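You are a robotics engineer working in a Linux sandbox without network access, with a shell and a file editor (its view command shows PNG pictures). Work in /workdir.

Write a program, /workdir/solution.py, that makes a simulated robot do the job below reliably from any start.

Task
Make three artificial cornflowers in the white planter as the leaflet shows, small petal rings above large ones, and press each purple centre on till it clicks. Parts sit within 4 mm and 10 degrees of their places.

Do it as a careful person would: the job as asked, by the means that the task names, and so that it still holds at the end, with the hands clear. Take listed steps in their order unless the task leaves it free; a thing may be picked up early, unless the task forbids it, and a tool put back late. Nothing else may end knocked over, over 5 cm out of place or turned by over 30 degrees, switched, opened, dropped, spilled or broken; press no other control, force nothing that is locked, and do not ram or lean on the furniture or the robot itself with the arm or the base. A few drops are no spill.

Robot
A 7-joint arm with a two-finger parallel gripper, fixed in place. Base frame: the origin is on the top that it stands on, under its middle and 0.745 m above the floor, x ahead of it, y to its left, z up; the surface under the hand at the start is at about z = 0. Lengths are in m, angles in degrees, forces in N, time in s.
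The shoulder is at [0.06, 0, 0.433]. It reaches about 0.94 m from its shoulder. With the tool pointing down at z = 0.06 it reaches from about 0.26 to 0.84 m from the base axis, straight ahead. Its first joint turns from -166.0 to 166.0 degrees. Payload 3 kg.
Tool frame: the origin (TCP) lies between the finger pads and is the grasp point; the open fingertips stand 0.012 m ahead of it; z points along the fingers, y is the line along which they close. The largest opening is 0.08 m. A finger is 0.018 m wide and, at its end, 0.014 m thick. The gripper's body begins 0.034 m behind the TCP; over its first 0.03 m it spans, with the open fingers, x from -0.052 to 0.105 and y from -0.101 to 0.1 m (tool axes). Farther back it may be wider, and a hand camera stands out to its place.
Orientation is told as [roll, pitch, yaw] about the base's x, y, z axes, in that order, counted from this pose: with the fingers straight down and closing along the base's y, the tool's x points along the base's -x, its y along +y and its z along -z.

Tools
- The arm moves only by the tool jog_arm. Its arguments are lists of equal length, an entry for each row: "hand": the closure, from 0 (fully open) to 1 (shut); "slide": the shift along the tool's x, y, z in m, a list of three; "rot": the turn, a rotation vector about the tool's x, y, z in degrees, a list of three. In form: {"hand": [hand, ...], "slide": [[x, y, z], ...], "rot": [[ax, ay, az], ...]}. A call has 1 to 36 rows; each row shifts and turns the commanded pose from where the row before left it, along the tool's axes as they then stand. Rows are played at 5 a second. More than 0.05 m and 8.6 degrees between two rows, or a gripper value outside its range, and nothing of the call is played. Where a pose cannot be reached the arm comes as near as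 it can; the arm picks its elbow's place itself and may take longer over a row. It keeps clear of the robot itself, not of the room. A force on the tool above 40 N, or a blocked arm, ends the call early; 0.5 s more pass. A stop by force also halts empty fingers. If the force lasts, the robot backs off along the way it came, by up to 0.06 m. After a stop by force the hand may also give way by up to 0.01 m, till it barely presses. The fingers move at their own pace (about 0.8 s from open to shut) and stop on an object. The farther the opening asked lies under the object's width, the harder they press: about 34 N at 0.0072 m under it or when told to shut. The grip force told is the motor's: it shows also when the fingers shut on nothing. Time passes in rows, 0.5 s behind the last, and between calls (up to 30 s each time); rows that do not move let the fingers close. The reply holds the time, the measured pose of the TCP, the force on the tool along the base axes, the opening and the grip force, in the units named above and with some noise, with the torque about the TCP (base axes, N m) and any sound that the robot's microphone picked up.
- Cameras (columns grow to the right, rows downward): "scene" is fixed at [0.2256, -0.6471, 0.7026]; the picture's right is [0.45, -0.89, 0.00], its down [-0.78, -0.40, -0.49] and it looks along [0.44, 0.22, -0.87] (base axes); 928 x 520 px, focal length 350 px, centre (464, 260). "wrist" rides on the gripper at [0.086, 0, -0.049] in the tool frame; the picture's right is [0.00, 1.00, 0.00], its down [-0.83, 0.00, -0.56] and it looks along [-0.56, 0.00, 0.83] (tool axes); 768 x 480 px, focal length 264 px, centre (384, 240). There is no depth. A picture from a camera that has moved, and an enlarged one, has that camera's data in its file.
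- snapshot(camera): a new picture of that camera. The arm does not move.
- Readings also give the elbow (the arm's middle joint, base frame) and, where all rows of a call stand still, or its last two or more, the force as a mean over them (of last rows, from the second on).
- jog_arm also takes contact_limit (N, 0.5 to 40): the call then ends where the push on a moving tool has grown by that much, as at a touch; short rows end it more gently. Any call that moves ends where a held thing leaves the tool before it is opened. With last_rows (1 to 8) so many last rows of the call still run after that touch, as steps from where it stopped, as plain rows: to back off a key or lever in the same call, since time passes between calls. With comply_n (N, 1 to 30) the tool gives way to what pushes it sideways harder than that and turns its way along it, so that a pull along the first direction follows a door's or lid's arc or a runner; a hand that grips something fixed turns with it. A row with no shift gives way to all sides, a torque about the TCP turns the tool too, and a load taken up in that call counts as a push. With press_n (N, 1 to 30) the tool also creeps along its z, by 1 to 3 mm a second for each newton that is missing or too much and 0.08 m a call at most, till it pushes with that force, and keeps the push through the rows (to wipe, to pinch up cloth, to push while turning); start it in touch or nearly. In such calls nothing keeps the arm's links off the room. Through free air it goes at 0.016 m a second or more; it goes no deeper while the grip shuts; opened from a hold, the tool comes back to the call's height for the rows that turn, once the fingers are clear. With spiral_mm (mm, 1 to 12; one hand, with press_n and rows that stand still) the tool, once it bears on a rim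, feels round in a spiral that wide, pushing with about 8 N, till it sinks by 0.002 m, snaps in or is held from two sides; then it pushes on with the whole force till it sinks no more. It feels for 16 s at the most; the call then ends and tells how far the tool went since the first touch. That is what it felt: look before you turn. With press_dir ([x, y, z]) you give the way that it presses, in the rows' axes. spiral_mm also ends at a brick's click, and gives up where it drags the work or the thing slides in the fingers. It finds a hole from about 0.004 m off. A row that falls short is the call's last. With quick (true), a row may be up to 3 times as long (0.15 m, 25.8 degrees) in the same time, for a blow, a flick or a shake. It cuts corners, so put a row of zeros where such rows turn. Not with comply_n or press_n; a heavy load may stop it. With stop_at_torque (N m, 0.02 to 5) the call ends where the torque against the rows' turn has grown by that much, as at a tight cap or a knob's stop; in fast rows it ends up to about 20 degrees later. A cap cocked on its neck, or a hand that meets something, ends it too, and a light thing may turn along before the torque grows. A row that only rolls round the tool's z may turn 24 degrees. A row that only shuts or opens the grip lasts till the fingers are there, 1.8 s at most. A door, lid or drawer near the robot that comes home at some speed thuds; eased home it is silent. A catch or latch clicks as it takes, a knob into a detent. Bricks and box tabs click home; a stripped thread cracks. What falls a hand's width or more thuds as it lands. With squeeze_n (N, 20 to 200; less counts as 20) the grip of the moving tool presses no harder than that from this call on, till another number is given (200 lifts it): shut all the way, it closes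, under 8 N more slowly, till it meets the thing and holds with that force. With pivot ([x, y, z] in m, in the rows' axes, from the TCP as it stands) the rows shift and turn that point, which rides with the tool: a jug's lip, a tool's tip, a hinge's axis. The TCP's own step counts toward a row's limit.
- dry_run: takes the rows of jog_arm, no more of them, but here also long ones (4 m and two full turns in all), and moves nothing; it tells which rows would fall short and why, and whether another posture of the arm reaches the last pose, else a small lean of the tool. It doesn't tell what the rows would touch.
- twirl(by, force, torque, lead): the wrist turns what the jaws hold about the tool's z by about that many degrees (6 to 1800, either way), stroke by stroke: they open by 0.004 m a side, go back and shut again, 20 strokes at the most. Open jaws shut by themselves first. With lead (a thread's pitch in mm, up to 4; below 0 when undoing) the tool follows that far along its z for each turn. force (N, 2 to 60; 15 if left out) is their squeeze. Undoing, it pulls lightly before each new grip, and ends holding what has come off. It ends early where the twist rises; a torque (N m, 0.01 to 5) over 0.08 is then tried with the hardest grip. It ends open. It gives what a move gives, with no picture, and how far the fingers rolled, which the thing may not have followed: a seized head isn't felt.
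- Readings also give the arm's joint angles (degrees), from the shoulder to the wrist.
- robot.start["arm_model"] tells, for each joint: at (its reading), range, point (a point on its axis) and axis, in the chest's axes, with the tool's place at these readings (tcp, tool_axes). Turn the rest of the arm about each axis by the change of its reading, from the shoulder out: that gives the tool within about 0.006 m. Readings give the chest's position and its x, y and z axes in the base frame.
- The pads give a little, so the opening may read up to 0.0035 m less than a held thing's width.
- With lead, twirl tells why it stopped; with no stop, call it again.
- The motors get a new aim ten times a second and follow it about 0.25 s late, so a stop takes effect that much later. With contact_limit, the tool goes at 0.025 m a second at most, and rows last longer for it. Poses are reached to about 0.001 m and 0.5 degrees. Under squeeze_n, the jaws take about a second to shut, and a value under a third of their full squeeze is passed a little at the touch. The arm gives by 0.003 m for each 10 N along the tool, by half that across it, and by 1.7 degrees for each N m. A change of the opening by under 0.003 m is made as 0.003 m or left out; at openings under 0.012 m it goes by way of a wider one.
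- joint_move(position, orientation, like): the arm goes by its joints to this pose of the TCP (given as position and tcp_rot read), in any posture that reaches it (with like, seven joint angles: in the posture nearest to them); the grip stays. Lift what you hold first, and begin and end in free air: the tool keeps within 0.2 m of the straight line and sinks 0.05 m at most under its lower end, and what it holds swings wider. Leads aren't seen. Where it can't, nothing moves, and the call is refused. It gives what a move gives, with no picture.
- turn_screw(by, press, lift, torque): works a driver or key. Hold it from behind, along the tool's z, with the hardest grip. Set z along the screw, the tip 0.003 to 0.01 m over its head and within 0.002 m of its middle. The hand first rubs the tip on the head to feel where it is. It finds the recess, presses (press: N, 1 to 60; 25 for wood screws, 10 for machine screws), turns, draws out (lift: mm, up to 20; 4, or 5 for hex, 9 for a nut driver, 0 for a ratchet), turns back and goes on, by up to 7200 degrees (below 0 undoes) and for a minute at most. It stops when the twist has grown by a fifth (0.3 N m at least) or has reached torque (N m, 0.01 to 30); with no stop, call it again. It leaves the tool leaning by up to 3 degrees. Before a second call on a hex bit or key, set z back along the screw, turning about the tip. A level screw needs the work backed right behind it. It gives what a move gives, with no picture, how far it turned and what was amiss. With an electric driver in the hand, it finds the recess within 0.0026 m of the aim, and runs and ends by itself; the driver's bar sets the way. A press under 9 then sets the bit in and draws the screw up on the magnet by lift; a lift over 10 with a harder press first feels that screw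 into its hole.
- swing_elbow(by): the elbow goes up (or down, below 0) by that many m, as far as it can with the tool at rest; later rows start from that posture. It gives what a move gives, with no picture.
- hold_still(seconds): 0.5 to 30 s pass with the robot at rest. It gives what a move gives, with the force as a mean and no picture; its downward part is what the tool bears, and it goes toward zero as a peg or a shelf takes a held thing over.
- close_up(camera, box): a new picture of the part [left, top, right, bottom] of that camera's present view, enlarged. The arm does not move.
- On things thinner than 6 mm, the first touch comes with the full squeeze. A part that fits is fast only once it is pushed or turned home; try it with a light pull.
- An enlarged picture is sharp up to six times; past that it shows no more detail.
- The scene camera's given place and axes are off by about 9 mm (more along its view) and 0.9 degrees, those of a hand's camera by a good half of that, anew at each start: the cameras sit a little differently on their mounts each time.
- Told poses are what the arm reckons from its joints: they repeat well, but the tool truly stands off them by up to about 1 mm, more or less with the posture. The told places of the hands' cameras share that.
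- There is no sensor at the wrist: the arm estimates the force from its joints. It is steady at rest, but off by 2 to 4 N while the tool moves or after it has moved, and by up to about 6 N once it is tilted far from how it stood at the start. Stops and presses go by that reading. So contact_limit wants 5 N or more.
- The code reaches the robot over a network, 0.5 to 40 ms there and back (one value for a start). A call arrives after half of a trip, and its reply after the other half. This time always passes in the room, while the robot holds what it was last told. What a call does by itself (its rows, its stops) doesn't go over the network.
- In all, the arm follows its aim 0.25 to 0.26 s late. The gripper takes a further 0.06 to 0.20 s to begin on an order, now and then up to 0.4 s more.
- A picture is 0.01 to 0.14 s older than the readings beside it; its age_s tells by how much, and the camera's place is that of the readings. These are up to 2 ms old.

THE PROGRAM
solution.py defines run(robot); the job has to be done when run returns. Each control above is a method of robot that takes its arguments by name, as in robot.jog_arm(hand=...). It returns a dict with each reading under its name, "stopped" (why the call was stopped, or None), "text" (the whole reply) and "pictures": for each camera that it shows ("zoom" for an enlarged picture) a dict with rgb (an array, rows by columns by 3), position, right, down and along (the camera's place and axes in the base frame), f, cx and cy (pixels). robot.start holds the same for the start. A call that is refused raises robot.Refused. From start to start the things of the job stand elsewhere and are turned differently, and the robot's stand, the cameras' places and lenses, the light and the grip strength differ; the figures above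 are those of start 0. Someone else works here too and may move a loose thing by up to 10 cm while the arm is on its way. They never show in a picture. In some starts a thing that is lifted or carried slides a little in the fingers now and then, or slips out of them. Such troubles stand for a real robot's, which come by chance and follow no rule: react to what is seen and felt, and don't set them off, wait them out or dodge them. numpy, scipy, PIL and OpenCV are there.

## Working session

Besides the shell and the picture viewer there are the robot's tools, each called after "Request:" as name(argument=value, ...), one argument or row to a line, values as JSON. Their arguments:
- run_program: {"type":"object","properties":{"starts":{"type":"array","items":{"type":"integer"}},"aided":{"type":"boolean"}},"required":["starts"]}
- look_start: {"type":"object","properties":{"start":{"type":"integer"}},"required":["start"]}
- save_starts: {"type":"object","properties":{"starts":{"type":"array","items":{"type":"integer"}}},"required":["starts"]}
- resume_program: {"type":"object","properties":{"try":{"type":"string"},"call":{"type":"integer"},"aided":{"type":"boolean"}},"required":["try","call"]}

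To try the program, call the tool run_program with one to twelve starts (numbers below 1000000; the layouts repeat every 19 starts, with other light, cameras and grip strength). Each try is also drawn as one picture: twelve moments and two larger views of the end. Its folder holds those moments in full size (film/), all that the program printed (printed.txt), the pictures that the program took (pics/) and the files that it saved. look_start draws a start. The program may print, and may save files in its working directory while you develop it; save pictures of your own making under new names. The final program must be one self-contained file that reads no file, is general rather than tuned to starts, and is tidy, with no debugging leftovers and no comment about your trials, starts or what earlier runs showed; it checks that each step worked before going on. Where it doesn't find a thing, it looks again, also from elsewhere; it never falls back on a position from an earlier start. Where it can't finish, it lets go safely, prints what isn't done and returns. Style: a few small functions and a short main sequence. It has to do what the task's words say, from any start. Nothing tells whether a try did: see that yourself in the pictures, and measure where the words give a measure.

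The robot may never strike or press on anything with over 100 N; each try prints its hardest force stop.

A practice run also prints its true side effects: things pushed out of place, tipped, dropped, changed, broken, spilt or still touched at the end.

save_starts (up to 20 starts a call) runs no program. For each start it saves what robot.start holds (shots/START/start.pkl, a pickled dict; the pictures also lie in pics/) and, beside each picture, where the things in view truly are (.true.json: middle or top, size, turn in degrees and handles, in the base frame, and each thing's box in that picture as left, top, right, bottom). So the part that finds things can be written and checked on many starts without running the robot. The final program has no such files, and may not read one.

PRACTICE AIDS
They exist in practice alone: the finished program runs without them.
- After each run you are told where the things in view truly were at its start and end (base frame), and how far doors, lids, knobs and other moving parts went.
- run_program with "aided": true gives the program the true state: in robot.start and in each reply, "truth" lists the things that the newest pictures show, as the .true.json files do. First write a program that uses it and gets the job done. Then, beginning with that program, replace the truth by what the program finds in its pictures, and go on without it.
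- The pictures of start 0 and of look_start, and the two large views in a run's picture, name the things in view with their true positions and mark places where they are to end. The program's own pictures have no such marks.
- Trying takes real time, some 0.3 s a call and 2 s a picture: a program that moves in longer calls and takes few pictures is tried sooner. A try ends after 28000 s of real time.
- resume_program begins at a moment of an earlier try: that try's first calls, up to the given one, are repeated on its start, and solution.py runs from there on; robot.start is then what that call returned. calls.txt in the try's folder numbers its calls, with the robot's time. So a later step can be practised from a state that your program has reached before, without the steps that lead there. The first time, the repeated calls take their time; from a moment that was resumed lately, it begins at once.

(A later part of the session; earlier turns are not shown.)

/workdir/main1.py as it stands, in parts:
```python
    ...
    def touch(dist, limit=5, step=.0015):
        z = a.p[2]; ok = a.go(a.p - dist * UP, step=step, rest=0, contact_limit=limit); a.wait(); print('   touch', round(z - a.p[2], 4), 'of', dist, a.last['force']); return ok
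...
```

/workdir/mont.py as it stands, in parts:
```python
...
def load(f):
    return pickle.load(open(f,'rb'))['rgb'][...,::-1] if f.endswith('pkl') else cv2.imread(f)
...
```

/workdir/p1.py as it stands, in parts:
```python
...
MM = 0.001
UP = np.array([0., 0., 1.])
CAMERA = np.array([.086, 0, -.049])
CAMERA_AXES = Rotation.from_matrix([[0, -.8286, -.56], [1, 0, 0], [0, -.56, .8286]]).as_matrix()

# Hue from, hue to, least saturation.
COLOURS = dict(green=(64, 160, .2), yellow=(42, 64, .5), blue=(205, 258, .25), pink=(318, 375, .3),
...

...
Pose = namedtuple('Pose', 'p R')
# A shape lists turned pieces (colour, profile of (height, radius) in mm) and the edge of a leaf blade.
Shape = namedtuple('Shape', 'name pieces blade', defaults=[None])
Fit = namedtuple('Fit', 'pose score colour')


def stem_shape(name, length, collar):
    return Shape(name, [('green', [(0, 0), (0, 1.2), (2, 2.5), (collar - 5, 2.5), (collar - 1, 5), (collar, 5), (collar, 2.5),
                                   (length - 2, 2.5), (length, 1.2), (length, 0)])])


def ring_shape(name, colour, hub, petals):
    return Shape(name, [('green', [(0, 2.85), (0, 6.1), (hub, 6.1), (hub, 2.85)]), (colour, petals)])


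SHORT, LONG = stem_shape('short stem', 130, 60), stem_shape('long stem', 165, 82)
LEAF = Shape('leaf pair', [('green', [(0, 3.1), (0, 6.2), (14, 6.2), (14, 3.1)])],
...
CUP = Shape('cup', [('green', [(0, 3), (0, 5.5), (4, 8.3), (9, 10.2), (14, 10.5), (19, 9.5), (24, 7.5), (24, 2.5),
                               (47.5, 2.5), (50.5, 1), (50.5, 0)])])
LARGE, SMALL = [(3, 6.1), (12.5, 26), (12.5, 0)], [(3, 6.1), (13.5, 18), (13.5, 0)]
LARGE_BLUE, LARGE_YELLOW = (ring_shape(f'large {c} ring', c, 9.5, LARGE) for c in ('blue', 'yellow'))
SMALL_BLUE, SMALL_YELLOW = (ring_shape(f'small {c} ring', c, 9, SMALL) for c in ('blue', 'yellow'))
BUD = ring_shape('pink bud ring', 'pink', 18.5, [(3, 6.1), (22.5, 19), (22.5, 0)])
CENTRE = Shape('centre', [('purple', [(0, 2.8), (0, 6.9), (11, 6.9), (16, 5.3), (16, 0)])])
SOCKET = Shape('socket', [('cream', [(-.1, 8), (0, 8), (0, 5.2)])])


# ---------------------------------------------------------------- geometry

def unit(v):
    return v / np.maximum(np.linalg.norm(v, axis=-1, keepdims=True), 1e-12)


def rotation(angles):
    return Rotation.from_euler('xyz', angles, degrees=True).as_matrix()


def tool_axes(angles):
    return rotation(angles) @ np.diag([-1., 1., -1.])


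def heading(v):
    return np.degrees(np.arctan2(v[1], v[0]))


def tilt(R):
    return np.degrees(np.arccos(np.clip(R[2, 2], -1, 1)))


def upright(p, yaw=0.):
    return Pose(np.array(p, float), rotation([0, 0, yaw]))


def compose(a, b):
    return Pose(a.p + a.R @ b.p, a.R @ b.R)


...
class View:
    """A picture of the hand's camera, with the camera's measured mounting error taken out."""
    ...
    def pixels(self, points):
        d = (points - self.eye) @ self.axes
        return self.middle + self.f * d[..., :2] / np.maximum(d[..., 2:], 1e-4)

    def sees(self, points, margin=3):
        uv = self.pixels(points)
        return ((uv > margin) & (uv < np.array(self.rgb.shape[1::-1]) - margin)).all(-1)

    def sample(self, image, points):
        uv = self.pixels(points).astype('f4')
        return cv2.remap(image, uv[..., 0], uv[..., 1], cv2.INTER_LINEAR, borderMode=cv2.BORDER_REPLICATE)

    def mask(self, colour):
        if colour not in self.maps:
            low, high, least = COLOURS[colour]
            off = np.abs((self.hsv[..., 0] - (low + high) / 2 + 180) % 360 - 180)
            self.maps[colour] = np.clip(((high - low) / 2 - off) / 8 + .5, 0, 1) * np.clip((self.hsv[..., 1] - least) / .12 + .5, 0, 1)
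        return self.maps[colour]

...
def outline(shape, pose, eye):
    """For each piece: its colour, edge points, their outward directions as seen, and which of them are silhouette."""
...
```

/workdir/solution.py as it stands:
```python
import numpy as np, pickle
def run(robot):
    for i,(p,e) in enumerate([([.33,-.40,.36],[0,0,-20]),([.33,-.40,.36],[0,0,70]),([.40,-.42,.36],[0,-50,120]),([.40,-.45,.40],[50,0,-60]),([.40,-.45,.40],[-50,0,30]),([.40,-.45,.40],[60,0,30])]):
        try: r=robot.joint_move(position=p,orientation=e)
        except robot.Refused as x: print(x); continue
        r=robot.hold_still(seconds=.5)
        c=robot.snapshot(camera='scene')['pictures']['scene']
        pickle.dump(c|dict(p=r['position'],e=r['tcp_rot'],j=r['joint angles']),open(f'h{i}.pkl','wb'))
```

```bash
cd /workdir; python3 - <<'E'
s=open('p1.py').read()
a=s.index("def stem_shape"); b=s.index("# ---------------------------------------------------------------- geometry")
s=s[:a]+'''def stem_shape(name, length, collar):
    profile = [(0, 0), (0, 1.4), (2, 2.6), (collar - 5, 2.6), (collar - 1, 5.2), (collar, 5.2), (collar, 2.6)]
    return Shape(name, [('green', profile + [(length - 2, 2.6), (length, 1.4), (length, 0)])], (length - 27, 0, -35))


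def ring_shape(name, colour, hub, rim, radius):
    hub = [(0, 2.95), (0, 6.17), (hub, 6.17), (hub, 2.95)]
    return Shape(name, [('green', hub), (colour, [(3, 6.1), (rim, radius), (rim, 0)])], (rim, 3.5, 0))


SHORT, LONG = stem_shape('short stem', 130, 60), stem_shape('long stem', 165, 82)
LEAF = Shape('leaf pair', [('green', [(0, 3.1), (0, 6.2), (14, 6.2), (14, 3.1)])], (14, 1, 0),
             [(6, .6, 2.9), (10, 4, 7.9), (15, 6.7, 13.7), (21, 7.9, 19.5), (27, 7.1, 24.3), (34, 4.3, 28.7), (41, .5, 31.6)])
CUP = Shape('cup', [('green', [(0, 3), (0, 5.9), (3, 8), (6, 9.45), (10, 10.55), (14, 10.8), (19, 10.05), (24, 7.65), (24, 2.42),
                               (48.4, 2.42), (50.5, 1.15), (50.5, 0)])], (38, 0, 0))
LARGE_BLUE, LARGE_YELLOW = (ring_shape(f'large {c} ring', c, 9.2, 12.5, 26) for c in ('blue', 'yellow'))
SMALL_BLUE, SMALL_YELLOW = (ring_shape(f'small {c} ring', c, 9.1, 13.5, 18) for c in ('blue', 'yellow'))
BUD = ring_shape('pink bud ring', 'pink', 18.3, 22.5, 19)
CENTRE = Shape('centre', [('purple', [(0, 2.8), (0, 6.95), (11, 6.95), (16, 5.3), (16, 0)])], (13, 5, 0))
SOCKET = Shape('socket', [('cream', [(-.1, 8), (0, 8), (0, 5.2)])])


'''+s[b:]
s=s.replace("""# A shape lists turned pieces (colour, profile of (height, radius) in mm) and the edge of a leaf blade.
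Shape = namedtuple('Shape', 'name pieces blade', defaults=[None])""","""# A shape has turned pieces (colour, profile of (height, radius) in mm), a hold (height of the gripped point, how far
# that lies ahead of the TCP, pitch of the hand) and perhaps the edge of a leaf blade.
Shape = namedtuple('Shape', 'name pieces hold blade', defaults=[None, None])""")
open('p1.py','w').write(s)
E
cat > p2.py <<'E'


# ---------------------------------------------------------------- the arm

class Trouble(Exception):
    """A step went wrong and has to be begun anew."""


def hand_boxes(opening):
    """Opposite corners, in the tool frame, of both fingertips, both fingers, palm, back, camera and wrist."""
    w = opening / 2
    return np.array([[(-.009, w, -.012), (.009, w + .014, .012)], [(-.009, -w - .014, -.012), (.009, -w, .012)],
                     [(-.01, w, -.036), (.01, w + .028, -.012)], [(-.01, -w - .028, -.036), (.01, -w, -.012)],
                     [(-.028, -.104, -.12), (.028, .104, -.036)], [(-.054, -.035, -.1), (0, .035, -.036)],
                     [(0, -.024, -.11), (.106, .024, -.035)], [(-.075, -.075, -.33), (.075, .075, -.11)]])


def lowest(tool, boxes):
    return tool.p[2] + (boxes * tool.R[2]).min(1).sum(1).min()


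def clearance(tool, opening, obstacles):
    """The least gap between the hand or the wrist joint and the obstacles (rows of x, y, z, radius)."""
    boxes, local = hand_boxes(opening), (obstacles[:, None, :3] - tool.p) @ tool.R
    gaps = np.linalg.norm(np.maximum(np.maximum(boxes[:, 0] - local, local - boxes[:, 1]), 0), axis=2).min(1)
    inward = unit(np.cross(tool.R[:, 2], np.cross((SHOULDER - tool.p) * [1, 1, 0], tool.R[:, 2])))
    joint = np.linalg.norm(obstacles[:, :3] - (tool.p - .21 * tool.R[:, 2] + .088 * inward), axis=1) - .06
    return (np.minimum(gaps, joint) - obstacles[:, 3]).min()


def shifted(pose, by):
    return Pose(pose.p + by, pose.R)


class Arm:
    def __init__(self, robot):
        self.robot, self.reading, self.model = robot, robot.start, robot.start['arm_model']
        self.closure, self.mount, self.clicked = 0., np.zeros(6), False
        self.part = self.held = None

    @property
    def pose(self):
        return Pose(np.array(self.reading['position'], float), tool_axes(self.reading['tcp_rot']))

    def forward(self, joints):
        pose = Pose(np.array(self.robot.start['chest position'], float), np.eye(3))
        turns = Rotation.from_rotvec(np.array(self.model['axis']) * (joints - self.model['at'])[:, None], degrees=True)
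        for R, point in zip(turns.as_matrix(), np.array(self.model['point'])):
            pose = compose(pose, Pose(point - R @ point, R))
        return compose(pose, Pose(np.array(self.model['tcp']), np.array(self.model['tool_axes']).T))

    def joints_for(self, tool):
        """Joint angles for the pose with the elbow straight above the arm, or None if it is not well within reach."""
        def miss(q):
            pose = self.forward(np.insert(q, 2, 0))
            return np.r_[(pose.p - tool.p) / MM, 50 * (pose.R - tool.R).ravel()]
        bearing, (low, high) = heading(tool.p - SHOULDER), np.array(self.model['range']).T
        roll = bearing - heading(tool.R[:, 1]) + 90
        solved = least_squares(miss, [bearing, 20, 130, 0, 40, roll], method='lm', max_nfev=200)
        joints = (np.insert(solved.x, 2, 0) - (low + high) / 2 + 180) % 360 + (low + high) / 2 - 180
        if solved.cost < .1 and (joints > low + 3).all() and (joints < high - 2).all() and joints[3] > 45:
            return joints

    def note(self, reading):
        self.reading = reading
        self.clicked |= any(line.startswith('heard') and ('snap' in line or 'click' in line) for line in reading['text'].split('\n'))
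        if self.part and (reading['width'] < .002 or 'left the tool' in reading['text']):
            name, self.part = self.part.name, None
            raise Trouble(f'the {name} slipped out of the fingers')

    def go(self, goal, step=.04, rest=1, **options):
        """Moves the tool in a straight line; tells whether it went all the way."""
        start = self.pose
        turn = Rotation.from_matrix(start.R.T @ goal.R).as_rotvec(degrees=True)
        count = int(max(np.linalg.norm(goal.p - start.p) / step, np.linalg.norm(turn) / 7)) + 1
        ways = Rotation.from_rotvec(np.arange(count)[:, None] / count * turn, degrees=True)
        slide = ways.inv().apply(start.R.T @ (goal.p - start.p) / count).tolist() + [[0, 0, 0]] * rest
        rot = [(turn / count).tolist()] * count + [[0, 0, 0]] * rest
        for k in range(0, len(slide), 36):
            rows = slice(k, k + 36)
            self.note(self.robot.jog_arm(hand=[self.closure] * len(rot[rows]), slide=slide[rows], rot=rot[rows], **options))
            if self.reading['stopped']:
                return False
        return np.linalg.norm(self.pose.p - goal.p) < .006

    def creep(self, goal, step=.003, limit=7):
        """Moves slowly and stops at a touch."""
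        return self.go(goal, step, rest=0, contact_limit=limit)

    def settle(self, goal, point=(0, 0, 0)):
        """Corrects the last millimetre, so that the point of the tool frame is where the goal has it."""
        for _ in range(3):
            error = goal.p + goal.R @ point - self.pose.p - self.pose.R @ point
            if np.linalg.norm(error) > .3 * MM:
                self.go(shifted(self.pose, error), .002)

    def grip(self, opening):
        self.closure = float(np.clip(1 - opening / .08, 0, 1))
        self.note(self.robot.jog_arm(hand=[self.closure] * 2, slide=[[0, 0, 0]] * 2, rot=[[0, 0, 0]] * 2, squeeze_n=20))

    def wait(self):
        self.note(self.robot.hold_still(seconds=.5))

    def swing(self, goal, splits=2):
        """Goes by the joints through free air, in halves if the whole way is refused."""
        joints = self.joints_for(goal)
        if joints is None:
            raise Trouble('a pose is out of reach')
        angles = Rotation.from_matrix(goal.R @ np.diag([-1., 1., -1.])).as_euler('xyz', degrees=True)
        try:
            self.note(self.robot.joint_move(position=goal.p.tolist(), orientation=angles.tolist(), like=joints.tolist()))
        except self.robot.Refused as refusal:
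            if not splits:
                raise Trouble(str(refusal))
            half = self.forward((joints + self.reading['joint angles']) / 2)
            self.swing(self.above(half, min(self.underside(self.pose), self.underside(goal))), splits - 1)
            self.swing(goal, splits - 1)
        if self.reading['stopped']:
            raise Trouble('the arm was stopped on its way')

    def underside(self, tool):
        """The height of the lowest point of the hand and of what it holds."""
        low = lowest(tool, hand_boxes(.08))
        return min(low, compose(tool, self.held).p[2]) if self.part else low

    def above(self, tool, level):
        """The tool's pose raised till all is over the level, and drawn toward mid reach as far as the arm needs it."""
        tool = shifted(tool, max(level - self.underside(tool), 0) * UP)
        out = (tool.p - SHOULDER) * [1, 1, 0]
        for share in np.linspace(0, 1, 13):
            pose = shifted(tool, share * (.52 * unit(out) - out))
            if self.joints_for(pose) is not None:
                return pose
        return tool

    def travel(self, goal, level):
        """Rises over the level, crosses, and stops over the goal."""
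        if self.underside(self.pose) < level - .005:
            self.go(self.above(self.pose, level), rest=0)
        self.swing(self.above(goal, level))

    def look(self, points=None, margin=0.):
        """A picture of the hand's camera, enlarged to just take in the points and the margin round them."""
        if points is None:
            return View(self.robot.snapshot(camera='wrist')['pictures']['wrist'], self.mount)
        axes, size = self.pose.R @ CAMERA_AXES, np.array([384., 240.])
        d = (points - self.pose.p - self.pose.R @ CAMERA) @ axes - self.mount[:3]
        d[:, 2] = np.maximum(d[:, 2], .02)
        low, high = (size + 264 * (d[:, :2] - margin) / d[:, 2:]).min(0), (size + 264 * (d[:, :2] + margin) / d[:, 2:]).max(0)
        half = size * np.clip(((high - low) / 2 / size).max(), 1 / 6, .99)
        middle = np.clip((low + high) / 2, half, 2 * size - half)
        reply = self.robot.close_up(camera='wrist', box=np.r_[middle - half, middle + half].tolist())
        return View(reply['pictures']['zoom'], self.mount)

    def look_at(self, shape, pose, margin):
        return self.look(np.vstack([points for _, points, _, _ in outline(shape, pose, self.pose.p + self.pose.R @ CAMERA)]), margin)

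    def look_twice(self, shape, pose, stand, margin):
        """Two pictures of the shape, from either side of the stand."""
        views = []
        for side in (-1, 1):
            self.go(shifted(stand, side * STEREO * stand.R[:, 1]), rest=2)
            views.append(self.look_at(shape, pose, margin))
        return views
E
cat > p3.py <<'E'


# ---------------------------------------------------------------- finding things

def find_planter(view):
    """The three sockets of the dark bed in a white rim that the view shows, from left (-x) to right."""
    px = 2 * MM
    x, y = np.meshgrid(np.arange(-70, 71) * px, np.arange(-20, 21) * px)
    model = (np.abs(x) > .133) | (np.abs(y) > .033) | (np.hypot((x + PITCH / 2) % PITCH - PITCH / 2, y) < .008)
    light, best = np.log(view.rgb.mean(2) + 10), (.4, None)
    square = np.stack(np.meshgrid(np.arange(-190, 191) * px, np.arange(-150, 151) * px, [0.]), -1)[:, :, 0]
    for yaw in range(-90, 90, 2):
        plane = square @ rotation([0, 0, yaw]).T + [*TABLE.mean(0)[:2], SOCKET_HEIGHT]
        _, score, _, (i, j) = cv2.minMaxLoc(cv2.matchTemplate(view.sample(light, plane), model.astype('f4'), cv2.TM_CCOEFF_NORMED))
        if score > best[0]:
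            best = score, plane[j + 20, i + 70] + np.outer([-PITCH, 0, PITCH], rotation([0, 0, yaw])[:, 0])
    return best[1]


def sight_sockets(arm, sockets, stands, level):
    """(view, socket's number, direction in the camera) for each socket seen from each stand over the planter."""
    sights = []
    for yaw, pitch, height in stands:
        arm.travel(Pose(sockets[1] + height * UP, tool_axes([0, pitch, yaw])), level)
        arm.wait()
        view = arm.look(sockets, .03)
        for i, socket in enumerate(sockets):
            found = fit(SOCKET, upright(socket), [view], [21, 21, .01], [.01] * 3)
            if found.score > .55 and view.sees(found.pose.p, 15):
                sights.append((view, i, unit(found.pose.p - view.eye) @ view.axes))
    return sights


def calibrate(arm, sockets):
    """Measures how the camera sits on the hand, and the sockets with it; None if the pictures disagree."""
    arm.mount = np.zeros(6)
    stands = [(135, 0, .15), (80, 25, .2), (40, -20, .16), (10, 25, .15), (-30, 0, .2), (-60, 30, .15), (-100, 0, .15)]
    sights = sight_sockets(arm, sockets, stands, .185)

    def miss(x):
        R = Rotation.from_rotvec(x[3:6]).as_matrix()
        return np.concatenate([np.cross(v.axes @ R @ d, x[6 + 3 * i:9 + 3 * i] - v.eye - v.axes @ x[:3]) for v, i, d in sights]) / MM
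    if len(sights) >= 14:
        solved = least_squares(miss, np.r_[np.zeros(6), sockets.ravel()], x_scale=MM, loss='soft_l1', f_scale=.2)
        if np.sort(np.abs(solved.fun))[-3] < .8:
            arm.mount = solved.x[:6]
            return solved.x[6:].reshape(3, 3)


def station(x, y, yaw, pitch):
    return Pose(np.array([x, y, .36]), tool_axes([0, pitch, yaw]))


STATIONS = [station(.42, -.38, 90, 12), station(.64, -.37, 90, 12), station(.66, -.32, -80, 10), station(.46, -.33, -90, 10),
            station(.25, -.36, -80, 10), station(.26, -.38, 90, 8), station(.09, -.38, 90, 5)]


def carve(views, sockets):
    """Blobs of space over the table that have a part's colour in the views from all round."""
    cells = np.stack(np.meshgrid(*[np.arange(a, b, CELL) for a, b in TABLE.T], indexing='ij'), -1).astype('f4')
    rows, colours = cells.reshape(len(cells), -1, 3), ('bright green', 'yellow', 'blue', 'pink', 'purple')
    votes, count = np.zeros((*rows.shape[:2], len(colours)), 'f4'), 0
    for view in views:
        uv, ray = view.pixels(rows).astype('f4'), rows - view.eye.astype('f4')
        open_ = (uv > 2).all(2) & (uv < [766, 310]).all(2) & (np.hypot(ray[..., 0], ray[..., 1]) < -1.3 * ray[..., 2])
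        for k, colour in enumerate(colours):
            votes[..., k] += open_ * cv2.remap(cv2.dilate(view.mask(colour), np.ones((3, 3))), uv, None, cv2.INTER_LINEAR)
        count = count + open_
    solid = (votes > np.maximum(.78 * count, 1.5)[..., None]).reshape(*cells.shape[:3], -1)
    solid[in_planter(cells, sockets)] = False
    blobs = []
    for k, colour in enumerate(colours):
        labels, _ = ndimage.label(solid[..., k], np.ones((3, 3, 3)))
        for n, box in enumerate(ndimage.find_objects(labels), 1):
            points = cells[box][labels[box] == n].astype(float)
            if len(points) >= 30:
                blobs.append(Blob(colour.split()[-1], points))
    return blobs


def in_planter(points, sockets):
    """Which points lie in the planter or in the room that its flowers take."""
    local = (points - sockets[1]) @ rotation([0, 0, heading(sockets[2] - sockets[0])])
    x, y, z = np.abs(local[..., 0]), np.abs(local[..., 1]), local[..., 2]
    off = np.hypot(np.minimum(x, np.abs(x - PITCH)), y)
    return (x < .14) & (y < .04) & (z < 0) | (off < .009) | (off < .05) & (z > .024)
E
python3 - <<'E'
s=open('/workdir/p1.py').read()
s=s.replace("""CAMERA = np.array([.086, 0, -.049])
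""","""SHOULDER = np.array([.06, 0, .433])
TABLE = np.array([[-.04, -.59, .002], [.88, -.17, .19]])  # the room that is searched, and its cells
CELL = 3 * MM
PITCH, SOCKET_HEIGHT = .092, .054  # of the planter's sockets
STEREO = .032  # half the way between two pictures
CAMERA = np.array([.086, 0, -.049])
""")
s=s.replace("""COLOURS = dict(green=(64, 160, .2), yellow=(42, 64, .5), blue=(205, 258, .25), pink=(318, 375, .3),
               purple=(262, 335, .15), cream=(22, 58, .15))""","""COLOURS = {'green': (64, 160, .2), 'bright green': (68, 150, .3), 'yellow': (42, 64, .5), 'blue': (205, 258, .25),
           'pink': (318, 375, .3), 'purple': (262, 335, .15), 'cream': (22, 58, .15)}""")
s=s.replace("Fit = namedtuple('Fit', 'pose score colour')\n","Fit = namedtuple('Fit', 'pose score colour')\nBlob = namedtuple('Blob', 'colour points')\n")
open('/workdir/p1.py','w').write(s)
E
cat > dev.py <<'E'


import pickle as _pk
_n = [0]; _tag = ['']; _truth = [None]
def _brief(r):
    extra = [l for l in r['text'].split('\n') if l.split(':')[0] not in ('time_s', 'position', 'tcp_rot', 'force', 'torque', 'width', 'grip_force', 'joint angles', 'elbow', 'chest position', 'chest axes', "joints allow a turn about the tool's z of", 'mean force', 'stops so far')]
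    return f"t={r['time_s']} p={r['position']} r={r['tcp_rot']} j={[round(x) for x in r['joint angles']]} w={r['width']} {[e.replace('the force on the tool changed by as much as was asked', 'F').split('; the comm')[0][:130] for e in extra] or ''}"
_note = Arm.note
def _note2(s, r):
    b = _brief(r)
    if b[-1] == ']': print('   !', b)
    return _note(s, r)
Arm.note = _note2
class _Robot:
    def __init__(s, r): s._r = r
    def __getattr__(s, k):
        f = getattr(s._r, k)
        if k not in ('close_up', 'snapshot'): return f
        def g(**kw):
            r = f(**kw); _truth[0] = r.get('truth'); return r
        return g
_init = Arm.__init__
def _init2(s, robot): _init(s, _Robot(robot)); _arm[0] = s
_arm = [None]; Arm.__init__ = _init2
_vinit = View.__init__
def _vinit2(s, c, mount):
    _vinit(s, c, mount); _n[0] += 1; s.n = _n[0]; a = _arm[0]
    d = {k: x for k, x in c.items() if k != 'rgb'}
    _pk.dump(d | dict(png=cv2.imencode('.png', c['rgb'])[1], mount=mount, p=a.pose.p, e=a.reading['tcp_rot'], w=a.reading['width'], t=a.reading['time_s'], truth=_truth[0]), open(f'{s.n:03d}.pkl', 'wb'))
View.__init__ = _vinit2
_fit = fit
def fit(shape, guess, views, reach, turn):
    f = _fit(shape, guess, views, reach, turn)
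    _pk.dump(dict(shape=tuple(shape), guess=tuple(guess), n=[v.n for v in views], reach=reach, turn=turn, pose=tuple(f.pose), score=f.score), open('fits.pk', 'ab'))
    if shape is not SOCKET or len(views) > 1:
        print(f"  fit {shape.name} {[v.n for v in views]} at {f.pose.p.round(4)} d={(guess.R.T @ (f.pose.p - guess.p) * 1000).round(1)} tilt={tilt(f.pose.R):.1f} s={f.score:.2f} c={f.colour:.2f}")
    return f
E
cat > main2.py <<'E'


def run(robot):
    arm = Arm(robot); arm.travel(STATIONS[0], .3); arm.wait()
    S0 = find_planter(arm.look()); S = calibrate(arm, S0); print(S0.round(4), S, arm.mount.round(4))
    if S is None: S = S0
    views = []
    for st in STATIONS:
        arm.travel(st, .3); arm.wait(); views.append(arm.look())
    _pk.dump(S, open('S.pk', 'wb')); print(' ' * 1500)
E
cat p1.py p2.py p3.py dev.py main2.py > solution.py; cat p1.py p2.py p3.py > sol.py; python3 - <<'E'
import sys; sys.path.insert(0,'/workdir')
from sol import *
import pickle,time
class R: start=pickle.load(open('/workdir/shots/0/start.pkl','rb'))
a=Arm(R); t=time.time()
for s in STATIONS: print(a.joints_for(s))
for yaw,pitch,h in [(135, 0, .15), (80, 25, .2), (40, -20, .16), (10, 25, .15), (-30, 0, .2), (-60, 30, .15), (-100, 0, .15)]:
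    P=Pose(np.array([.42,-.32,.054+h]),tool_axes([0,pitch,yaw])); print(a.joints_for(P).round(),round(a.underside(P),3))
print(time.time()-t)
import glob
for f in sorted(glob.glob('/workdir/runs/009*/001_survey.pkl'))+sorted(glob.glob('/workdir/runs/009*/*_end.pkl')):
    c=pickle.load(open(f,'rb')); t=time.time(); S=find_planter(View(c,c['mount'])); T=[t for t in c['truth'] if 'planter' in t['name']][0]
    print((S[1,:2]-T['centre'][:2]).round(3),round(heading(S[2]-S[0])-T['yaw']),round(time.time()-t,1))
E
```

```text
[ -44.94652267   -2.37051795    0.          135.17119248  -13.40256075
   39.43307396 -125.15798088]
[ -30.43951005   24.97361172    0.           96.40588023  -12.94528383
   53.18356896 -113.15784769]
[-30.0722837   30.84367192   0.          84.21421986   8.04395539
  71.5890357   46.93696364]
[-41.74876475   3.33305563   0.         124.26086023   8.64967036
  59.39175126  43.38225659]
[-63.27273793 -13.49934717   0.         143.08075666   3.29848049
  60.04600601  14.83443896]
[ -61.34847073  -17.79731635    0.          151.30778396   -6.0159507
   39.61427054 -146.94830963]
[ -85.35659926  -26.17538199    0.          157.99853728   -0.59993512
   43.19562338 -174.94223422]
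[ -42.   13.    0.  141.   -0.   26. -177.] 0.192
[-40.   5.   0. 144. -53.  27. -73.] 0.239
[ -44.   13.    0.  140.   40.   32. -119.] 0.2
[-37.  20.   0. 128. -23.  53. -29.] 0.189
[-42.   6.   0. 141.  -0.  33. -12.] 0.242
[-44.  25.   0. 118.   8.  66.  10.] 0.189
[-42.  13.   0. 141.  -0.  26.  58.] 0.192
0.06204867362976074
[-0.001  0.003] -1 0.6
[-0.006  0.007] 1 0.6
[0.006 0.001] -1 0.6
[0.004 0.01 ] 1 0.6
[-0.007  0.002] 0 0.6
[0.002 0.001] -1 0.6
[0.002 0.001] -1 0.6
[0.002 0.004] 1 0.6
[-0.001  0.001] 1 0.6
[-0.001  0.001] -1 0.6
[-0.002  0.002] -1 0.6
[0.001 0.001] -1 0.6
[-0.001 -0.   ] 0 0.6
[-0.002  0.   ] -1 0.6
[0.002 0.001] -1 0.6
[-0.002  0.001] -1 0.6
```

```bash
cd /workdir && ls && cat p1.py
```

```text
base.py
cal.py
dev.py
hold.py
kin.py
leaflet.py
lib.py
main1.py
main2.py
meas.py
mont.py
ov.py
p1.py
p2.py
p3.py
pics
pr.sh
runs
shots
sol.py
solution.py
start0
t1.py
t2.py
t3.py
t4.py
t5.py
t6.py
t7.py
t8.py
tl.py
v
v_all.txt
"""Builds three cornflowers in the planter from the parts on the two boards, as the leaflet shows."""
from collections import namedtuple
from itertools import product

import cv2
import numpy as np
from scipy import ndimage
from scipy.optimize import least_squares
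from scipy.spatial.transform import Rotation

MM = 0.001
UP = np.array([0., 0., 1.])
SHOULDER = np.array([.06, 0, .433])
TABLE = np.array([[-.04, -.59, .002], [.88, -.17, .19]])  # the room that is searched, and its cells
CELL = 3 * MM
PITCH, SOCKET_HEIGHT = .092, .054  # of the planter's sockets
STEREO = .032  # half the way between two pictures
CAMERA = np.array([.086, 0, -.049])
CAMERA_AXES = Rotation.from_matrix([[0, -.8286, -.56], [1, 0, 0], [0, -.56, .8286]]).as_matrix()

# Hue from, hue to, least saturation.
COLOURS = {'green': (64, 160, .2), 'bright green': (68, 150, .3), 'yellow': (42, 64, .5), 'blue': (205, 258, .25),
           'pink': (318, 375, .3), 'purple': (262, 335, .15), 'cream': (22, 58, .15)}

# A pose is the middle of a thing's foot and its axes: z runs up its bore, x along its leaves.
Pose = namedtuple('Pose', 'p R')
# A shape has turned pieces (colour, profile of (height, radius) in mm), a hold (height of the gripped point, how far
# that lies ahead of the TCP, pitch of the hand) and perhaps the edge of a leaf blade.
Shape = namedtuple('Shape', 'name pieces hold blade', defaults=[None, None])
Fit = namedtuple('Fit', 'pose score colour')
Blob = namedtuple('Blob', 'colour points')


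def stem_shape(name, length, collar):
    profile = [(0, 0), (0, 1.4), (2, 2.6), (collar - 5, 2.6), (collar - 1, 5.2), (collar, 5.2), (collar, 2.6)]
    return Shape(name, [('green', profile + [(length - 2, 2.6), (length, 1.4), (length, 0)])], (length - 27, 0, -35))


def ring_shape(name, colour, hub, rim, radius):
    hub = [(0, 2.95), (0, 6.17), (hub, 6.17), (hub, 2.95)]
    return Shape(name, [('green', hub), (colour, [(3, 6.1), (rim, radius), (rim, 0)])], (rim, 3.5, 0))


SHORT, LONG = stem_shape('short stem', 130, 60), stem_shape('long stem', 165, 82)
LEAF = Shape('leaf pair', [('green', [(0, 3.1), (0, 6.2), (14, 6.2), (14, 3.1)])], (14, 1, 0),
             [(6, .6, 2.9), (10, 4, 7.9), (15, 6.7, 13.7), (21, 7.9, 19.5), (27, 7.1, 24.3), (34, 4.3, 28.7), (41, .5, 31.6)])
CUP = Shape('cup', [('green', [(0, 3), (0, 5.9), (3, 8), (6, 9.45), (10, 10.55), (14, 10.8), (19, 10.05), (24, 7.65), (24, 2.42),
                               (48.4, 2.42), (50.5, 1.15), (50.5, 0)])], (38, 0, 0))
LARGE_BLUE, LARGE_YELLOW = (ring_shape(f'large {c} ring', c, 9.2, 12.5, 26) for c in ('blue', 'yellow'))
SMALL_BLUE, SMALL_YELLOW = (ring_shape(f'small {c} ring', c, 9.1, 13.5, 18) for c in ('blue', 'yellow'))
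BUD = ring_shape('pink bud ring', 'pink', 18.3, 22.5, 19)
CENTRE = Shape('centre', [('purple', [(0, 2.8), (0, 6.95), (11, 6.95), (16, 5.3), (16, 0)])], (13, 5, 0))
SOCKET = Shape('socket', [('cream', [(-.1, 8), (0, 8), (0, 5.2)])])


# ---------------------------------------------------------------- geometry

def unit(v):
    return v / np.maximum(np.linalg.norm(v, axis=-1, keepdims=True), 1e-12)


def rotation(angles):
    return Rotation.from_euler('xyz', angles, degrees=True).as_matrix()


def tool_axes(angles):
    return rotation(angles) @ np.diag([-1., 1., -1.])


def heading(v):
    return np.degrees(np.arctan2(v[1], v[0]))


def tilt(R):
    return np.degrees(np.arccos(np.clip(R[2, 2], -1, 1)))


def upright(p, yaw=0.):
    return Pose(np.array(p, float), rotation([0, 0, yaw]))


def compose(a, b):
    return Pose(a.p + a.R @ b.p, a.R @ b.R)


def inverse(a):
    return Pose(-a.R.T @ a.p, a.R.T)


def along(pose, height):
    return pose.p + height * pose.R[:, 2]


def grid(*axes):
    return np.array(list(product(*axes)), float)


def height_of(shape):
    return max([z for _, profile in shape.pieces for z, _ in profile] + [z for _, _, z in shape.blade or []]) * MM


# ---------------------------------------------------------------- seeing

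class View:
    """A picture of the hand's camera, with the camera's measured mounting error taken out."""

    def __init__(self, picture, mount):
        axes = Rotation.from_matrix(np.array([picture[k] for k in ('right', 'down', 'along')]).T).as_matrix()
        self.eye = picture['position'] + axes @ mount[:3]
        self.axes = axes @ Rotation.from_rotvec(mount[3:]).as_matrix()
        self.f, self.middle = picture['f'], np.array([picture['cx'], picture['cy']]) - .5
        self.rgb = cv2.GaussianBlur(picture['rgb'].astype('f4'), (0, 0), .8)
        self.hsv = cv2.cvtColor(cv2.GaussianBlur(self.rgb, (0, 0), .8) + 3, cv2.COLOR_RGB2HSV)
        self.maps = {}

    def pixels(self, points):
        d = (points - self.eye) @ self.axes
        return self.middle + self.f * d[..., :2] / np.maximum(d[..., 2:], 1e-4)

    def sees(self, points, margin=3):
        uv = self.pixels(points)
        return ((uv > margin) & (uv < np.array(self.rgb.shape[1::-1]) - margin)).all(-1)

    def sample(self, image, points):
        uv = self.pixels(points).astype('f4')
        return cv2.remap(image, uv[..., 0], uv[..., 1], cv2.INTER_LINEAR, borderMode=cv2.BORDER_REPLICATE)

    def mask(self, colour):
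        if colour not in self.maps:
            low, high, least = COLOURS[colour]
            off = np.abs((self.hsv[..., 0] - (low + high) / 2 + 180) % 360 - 180)
            self.maps[colour] = np.clip(((high - low) / 2 - off) / 8 + .5, 0, 1) * np.clip((self.hsv[..., 1] - least) / .12 + .5, 0, 1)
        return self.maps[colour]

    def edges(self, blur):
        """Cosine and sine of twice the direction across the edge at each pixel; short where there is none."""
        if blur not in self.maps:
            soft = cv2.GaussianBlur(np.sqrt(self.rgb), (0, 0), blur) * blur / 8
            gx, gy = cv2.Sobel(soft, -1, 1, 0), cv2.Sobel(soft, -1, 0, 1)
            both = np.dstack([(gx * gx - gy * gy).sum(2), 2 * (gx * gy).sum(2)])
            self.maps[blur] = both / ((gx * gx + gy * gy).sum(2, keepdims=True) + .1 ** 2)
        return self.maps[blur]


def turned_edges(profile, eye):
    """Rows (point, outward normal, tangent, 1 for silhouette or 0 for crease) of what an eye sees of a turned piece."""
    zr = np.array(profile, float) * MM
    normals = unit(np.diff(zr, axis=0) * [1, -1])[:, ::-1]
    reach, toward, rows = np.hypot(*eye[:2]), np.arctan2(eye[1], eye[0]), []

    def add(z, r, angle, normal, tangent, outer):
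        z, r, angle = np.broadcast_arrays(z, r, angle + toward)
        out, round_ = np.c_[np.cos(angle), np.sin(angle), 0 * z], np.c_[-np.sin(angle), np.cos(angle), 0 * z]
        run = round_ if tangent is None else tangent[1] * out + tangent[0] * UP
        rows.append(np.c_[r[:, None] * out + z[:, None] * UP, normal[1] * out + normal[0] * UP, run, outer + 0 * z])

    for a, b, normal in zip(zr, zr[1:], normals):
        cosine = (a[1] - normal[0] * (eye[2] - a[0]) / normal[1]) / reach if abs(normal[1]) > .01 else 9
        if abs(cosine) < 1:
            count = int(np.clip(np.linalg.norm(b - a) / MM, 1, 30))
            z, r = (a + (b - a) * (np.arange(count)[:, None] + .5) / count).T
            for side in (-1, 1):
                add(z, r, side * np.arccos(cosine), normal, b - a, 1)
    for i, (z, r) in enumerate(zr):
        pair = normals[[max(i - 1, 0), min(i, len(normals) - 1)]]
        if r == 0 or pair[0, 1] * pair[1, 0] < pair[0, 0] * pair[1, 1] - 1e-9:
            continue
        angle = np.linspace(-np.pi, np.pi, int(np.clip(6 * r / MM, 12, 48)), endpoint=False)
        faces = np.sum([n[1] * (reach * np.cos(angle) - r) + n[0] * (eye[2] - z) > 0 for n in pair], axis=0)
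        add(z, r, angle[faces == 1], pair.sum(0), None, 1)
        if pair[0] @ pair[1] < .5 or i in (0, len(normals)):
            add(z, r, angle[faces == 2], (0, 1), None, 0)
    return np.vstack(rows)


def blade_edges(blade):
    edge = np.array(blade) * MM
    mid, run = (edge[1:] + edge[:-1]) / 2, np.diff(edge, axis=0)
    rows = np.vstack([np.c_[mid + k * run, np.tile([0, 1, 0], (len(mid), 1)), run, np.ones(len(mid))] for k in (-.3, 0, .3)])
    return np.vstack([rows * ([sx, sy, 1] * 3 + [1]) for sx in (-1, 1) for sy in (-1, 1)])


def outline(shape, pose, eye):
    """For each piece: its colour, edge points, their outward directions as seen, and which of them are silhouette."""
    local = pose.R.T @ (eye - pose.p)
    pieces = [(colour, turned_edges(profile, local)) for colour, profile in shape.pieces]
    for colour, rows in pieces + ([('green', blade_edges(shape.blade))] if shape.blade else []):
        out = unit(np.cross(rows[:, 6:9], rows[:, :3] - local))
        out *= np.where((out * rows[:, 3:6]).sum(1, keepdims=True) < 0, -1, 1)
        yield colour, pose.p + rows[:, :3] @ pose.R.T, out @ pose.R.T, rows[:, 9] > 0


def match(shape, pose, views, shifts, gap=1.2 * MM):
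    """For each shift of the pose: how well the shape's colours end at its outline, and how well edges run along it."""
    colours, edges = [], []
    for view in views:
        blur = max(1, round(.35 * gap * view.f / np.linalg.norm(pose.p - view.eye)))
        for colour, points, out, outer in outline(shape, pose, view.eye):
            moved, mask = shifts[:, None] + points, view.mask(colour)
            colours.append((view.sample(mask, moved - gap * out) - view.sample(mask, moved + gap * out))[:, outer])
            if colour == shape.pieces[0][0]:
                u, v = unit(view.pixels(points + MM * out) - view.pixels(points)).T
                edges.append((view.sample(view.edges(blur), moved) * np.c_[u * u - v * v, 2 * u * v]).sum(2))
    return np.hstack(colours).mean(1), np.hstack(edges).mean(1)


def edge_offsets(shape, pose, view, reach):
    """Edge points, their directions, how far along these the picture's edge lies, and how clear it is."""
    steps = np.arange(-reach - .3 * MM, reach + .31 * MM, .05 * MM)
    blur = max(1.5, .5 * np.linalg.norm(pose.p - view.eye) / view.f / (.05 * MM))
    for colour, points, out, outer in outline(shape, pose, view.eye):
        if colour != shape.pieces[0][0]:
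            continue
        line = points[:, None] + steps[:, None] * out[:, None]
        seen = np.sqrt(view.sample(view.rgb, line))
        slope = np.linalg.norm(ndimage.gaussian_filter1d(seen, blur, axis=1, order=1, mode='nearest'), axis=2) * blur
        peak = (slope >= np.roll(slope, 1, 1)) & (slope >= np.roll(slope, -1, 1)) & (np.abs(steps) <= reach)
        fall = -ndimage.gaussian_filter1d(view.sample(view.mask(colour), line), 8, axis=1, order=1, mode='nearest') * 20
        merit = peak * np.tanh(slope / .15) * np.where(outer[:, None], np.clip(.5 + fall, .1, 1), .6) / (1 + (steps / reach) ** 2)
        yield points, out, steps[merit.argmax(1)], merit.max(1) * view.sees(points)


def refine(shape, pose, views, prior, spread):
    """Moves the pose onto the edges in the views, held to the prior by its spread; gives the share of edges met too."""
    stiff = np.kron(np.eye(2), prior.R.T) / np.array(spread)[:, None]
    pivot = height_of(shape) / 2
    for reach in np.array([2.5, 2, 1.5, 1, .7, .5]) * MM:
        points, out, offset, merit = map(np.concatenate, zip(*[e for v in views for e in edge_offsets(shape, pose, v, reach)]))
        middle = along(pose, pivot)
        rows = np.c_[out, np.cross(points - middle, out)]
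        back = np.r_[along(prior, pivot) - middle, Rotation.from_matrix(prior.R @ pose.R.T).as_rotvec()]
        step = np.zeros(6)
        for _ in range(6):
            weight = merit / (1 + ((rows @ step - offset) / (.25 * reach)) ** 2) / (.5 * MM) ** 2
            step = np.linalg.solve((rows.T * weight) @ rows + stiff.T @ stiff, (rows.T * weight) @ offset + stiff.T @ stiff @ back)
        R = Rotation.from_rotvec(step[3:]).as_matrix() @ pose.R
        pose = Pose(middle + step[:3] - pivot * R[:, 2], R)
    return pose, np.mean((np.abs(rows @ step - offset) < .3 * MM) & (merit > .1))


def fit(shape, guess, views, reach, turn):
    """The pose near the guess that the views show best; reach (mm) and turn (degrees) go by the guess's axes."""
    reach, found = np.array(reach) * MM, []
    shifts = grid(*[np.linspace(-r, r, 2 * int(r / (1.5 * MM)) + 1) if r >= 1.5 * MM else [0] for r in reach]) @ guess.R.T
    score = sum(match(shape, guess, views, shifts)) - .05 * np.sum((shifts @ guess.R / reach) ** 2, axis=1)
    for _ in range(3):
        shift = shifts[score.argmax()]
        score[np.linalg.norm(shifts - shift, axis=1) < 2.5 * MM] = -9
        pose, met = refine(shape, Pose(guess.p + shift, guess.R), views, guess, np.r_[reach, np.radians(turn)] / 2)
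        colour, edge = match(shape, pose, views, np.zeros((1, 3)), .8 * MM)
        found.append(Fit(pose, (met + colour[0] + edge[0]) / 3, colour[0]))
    return max(found, key=lambda f: f.score)
```

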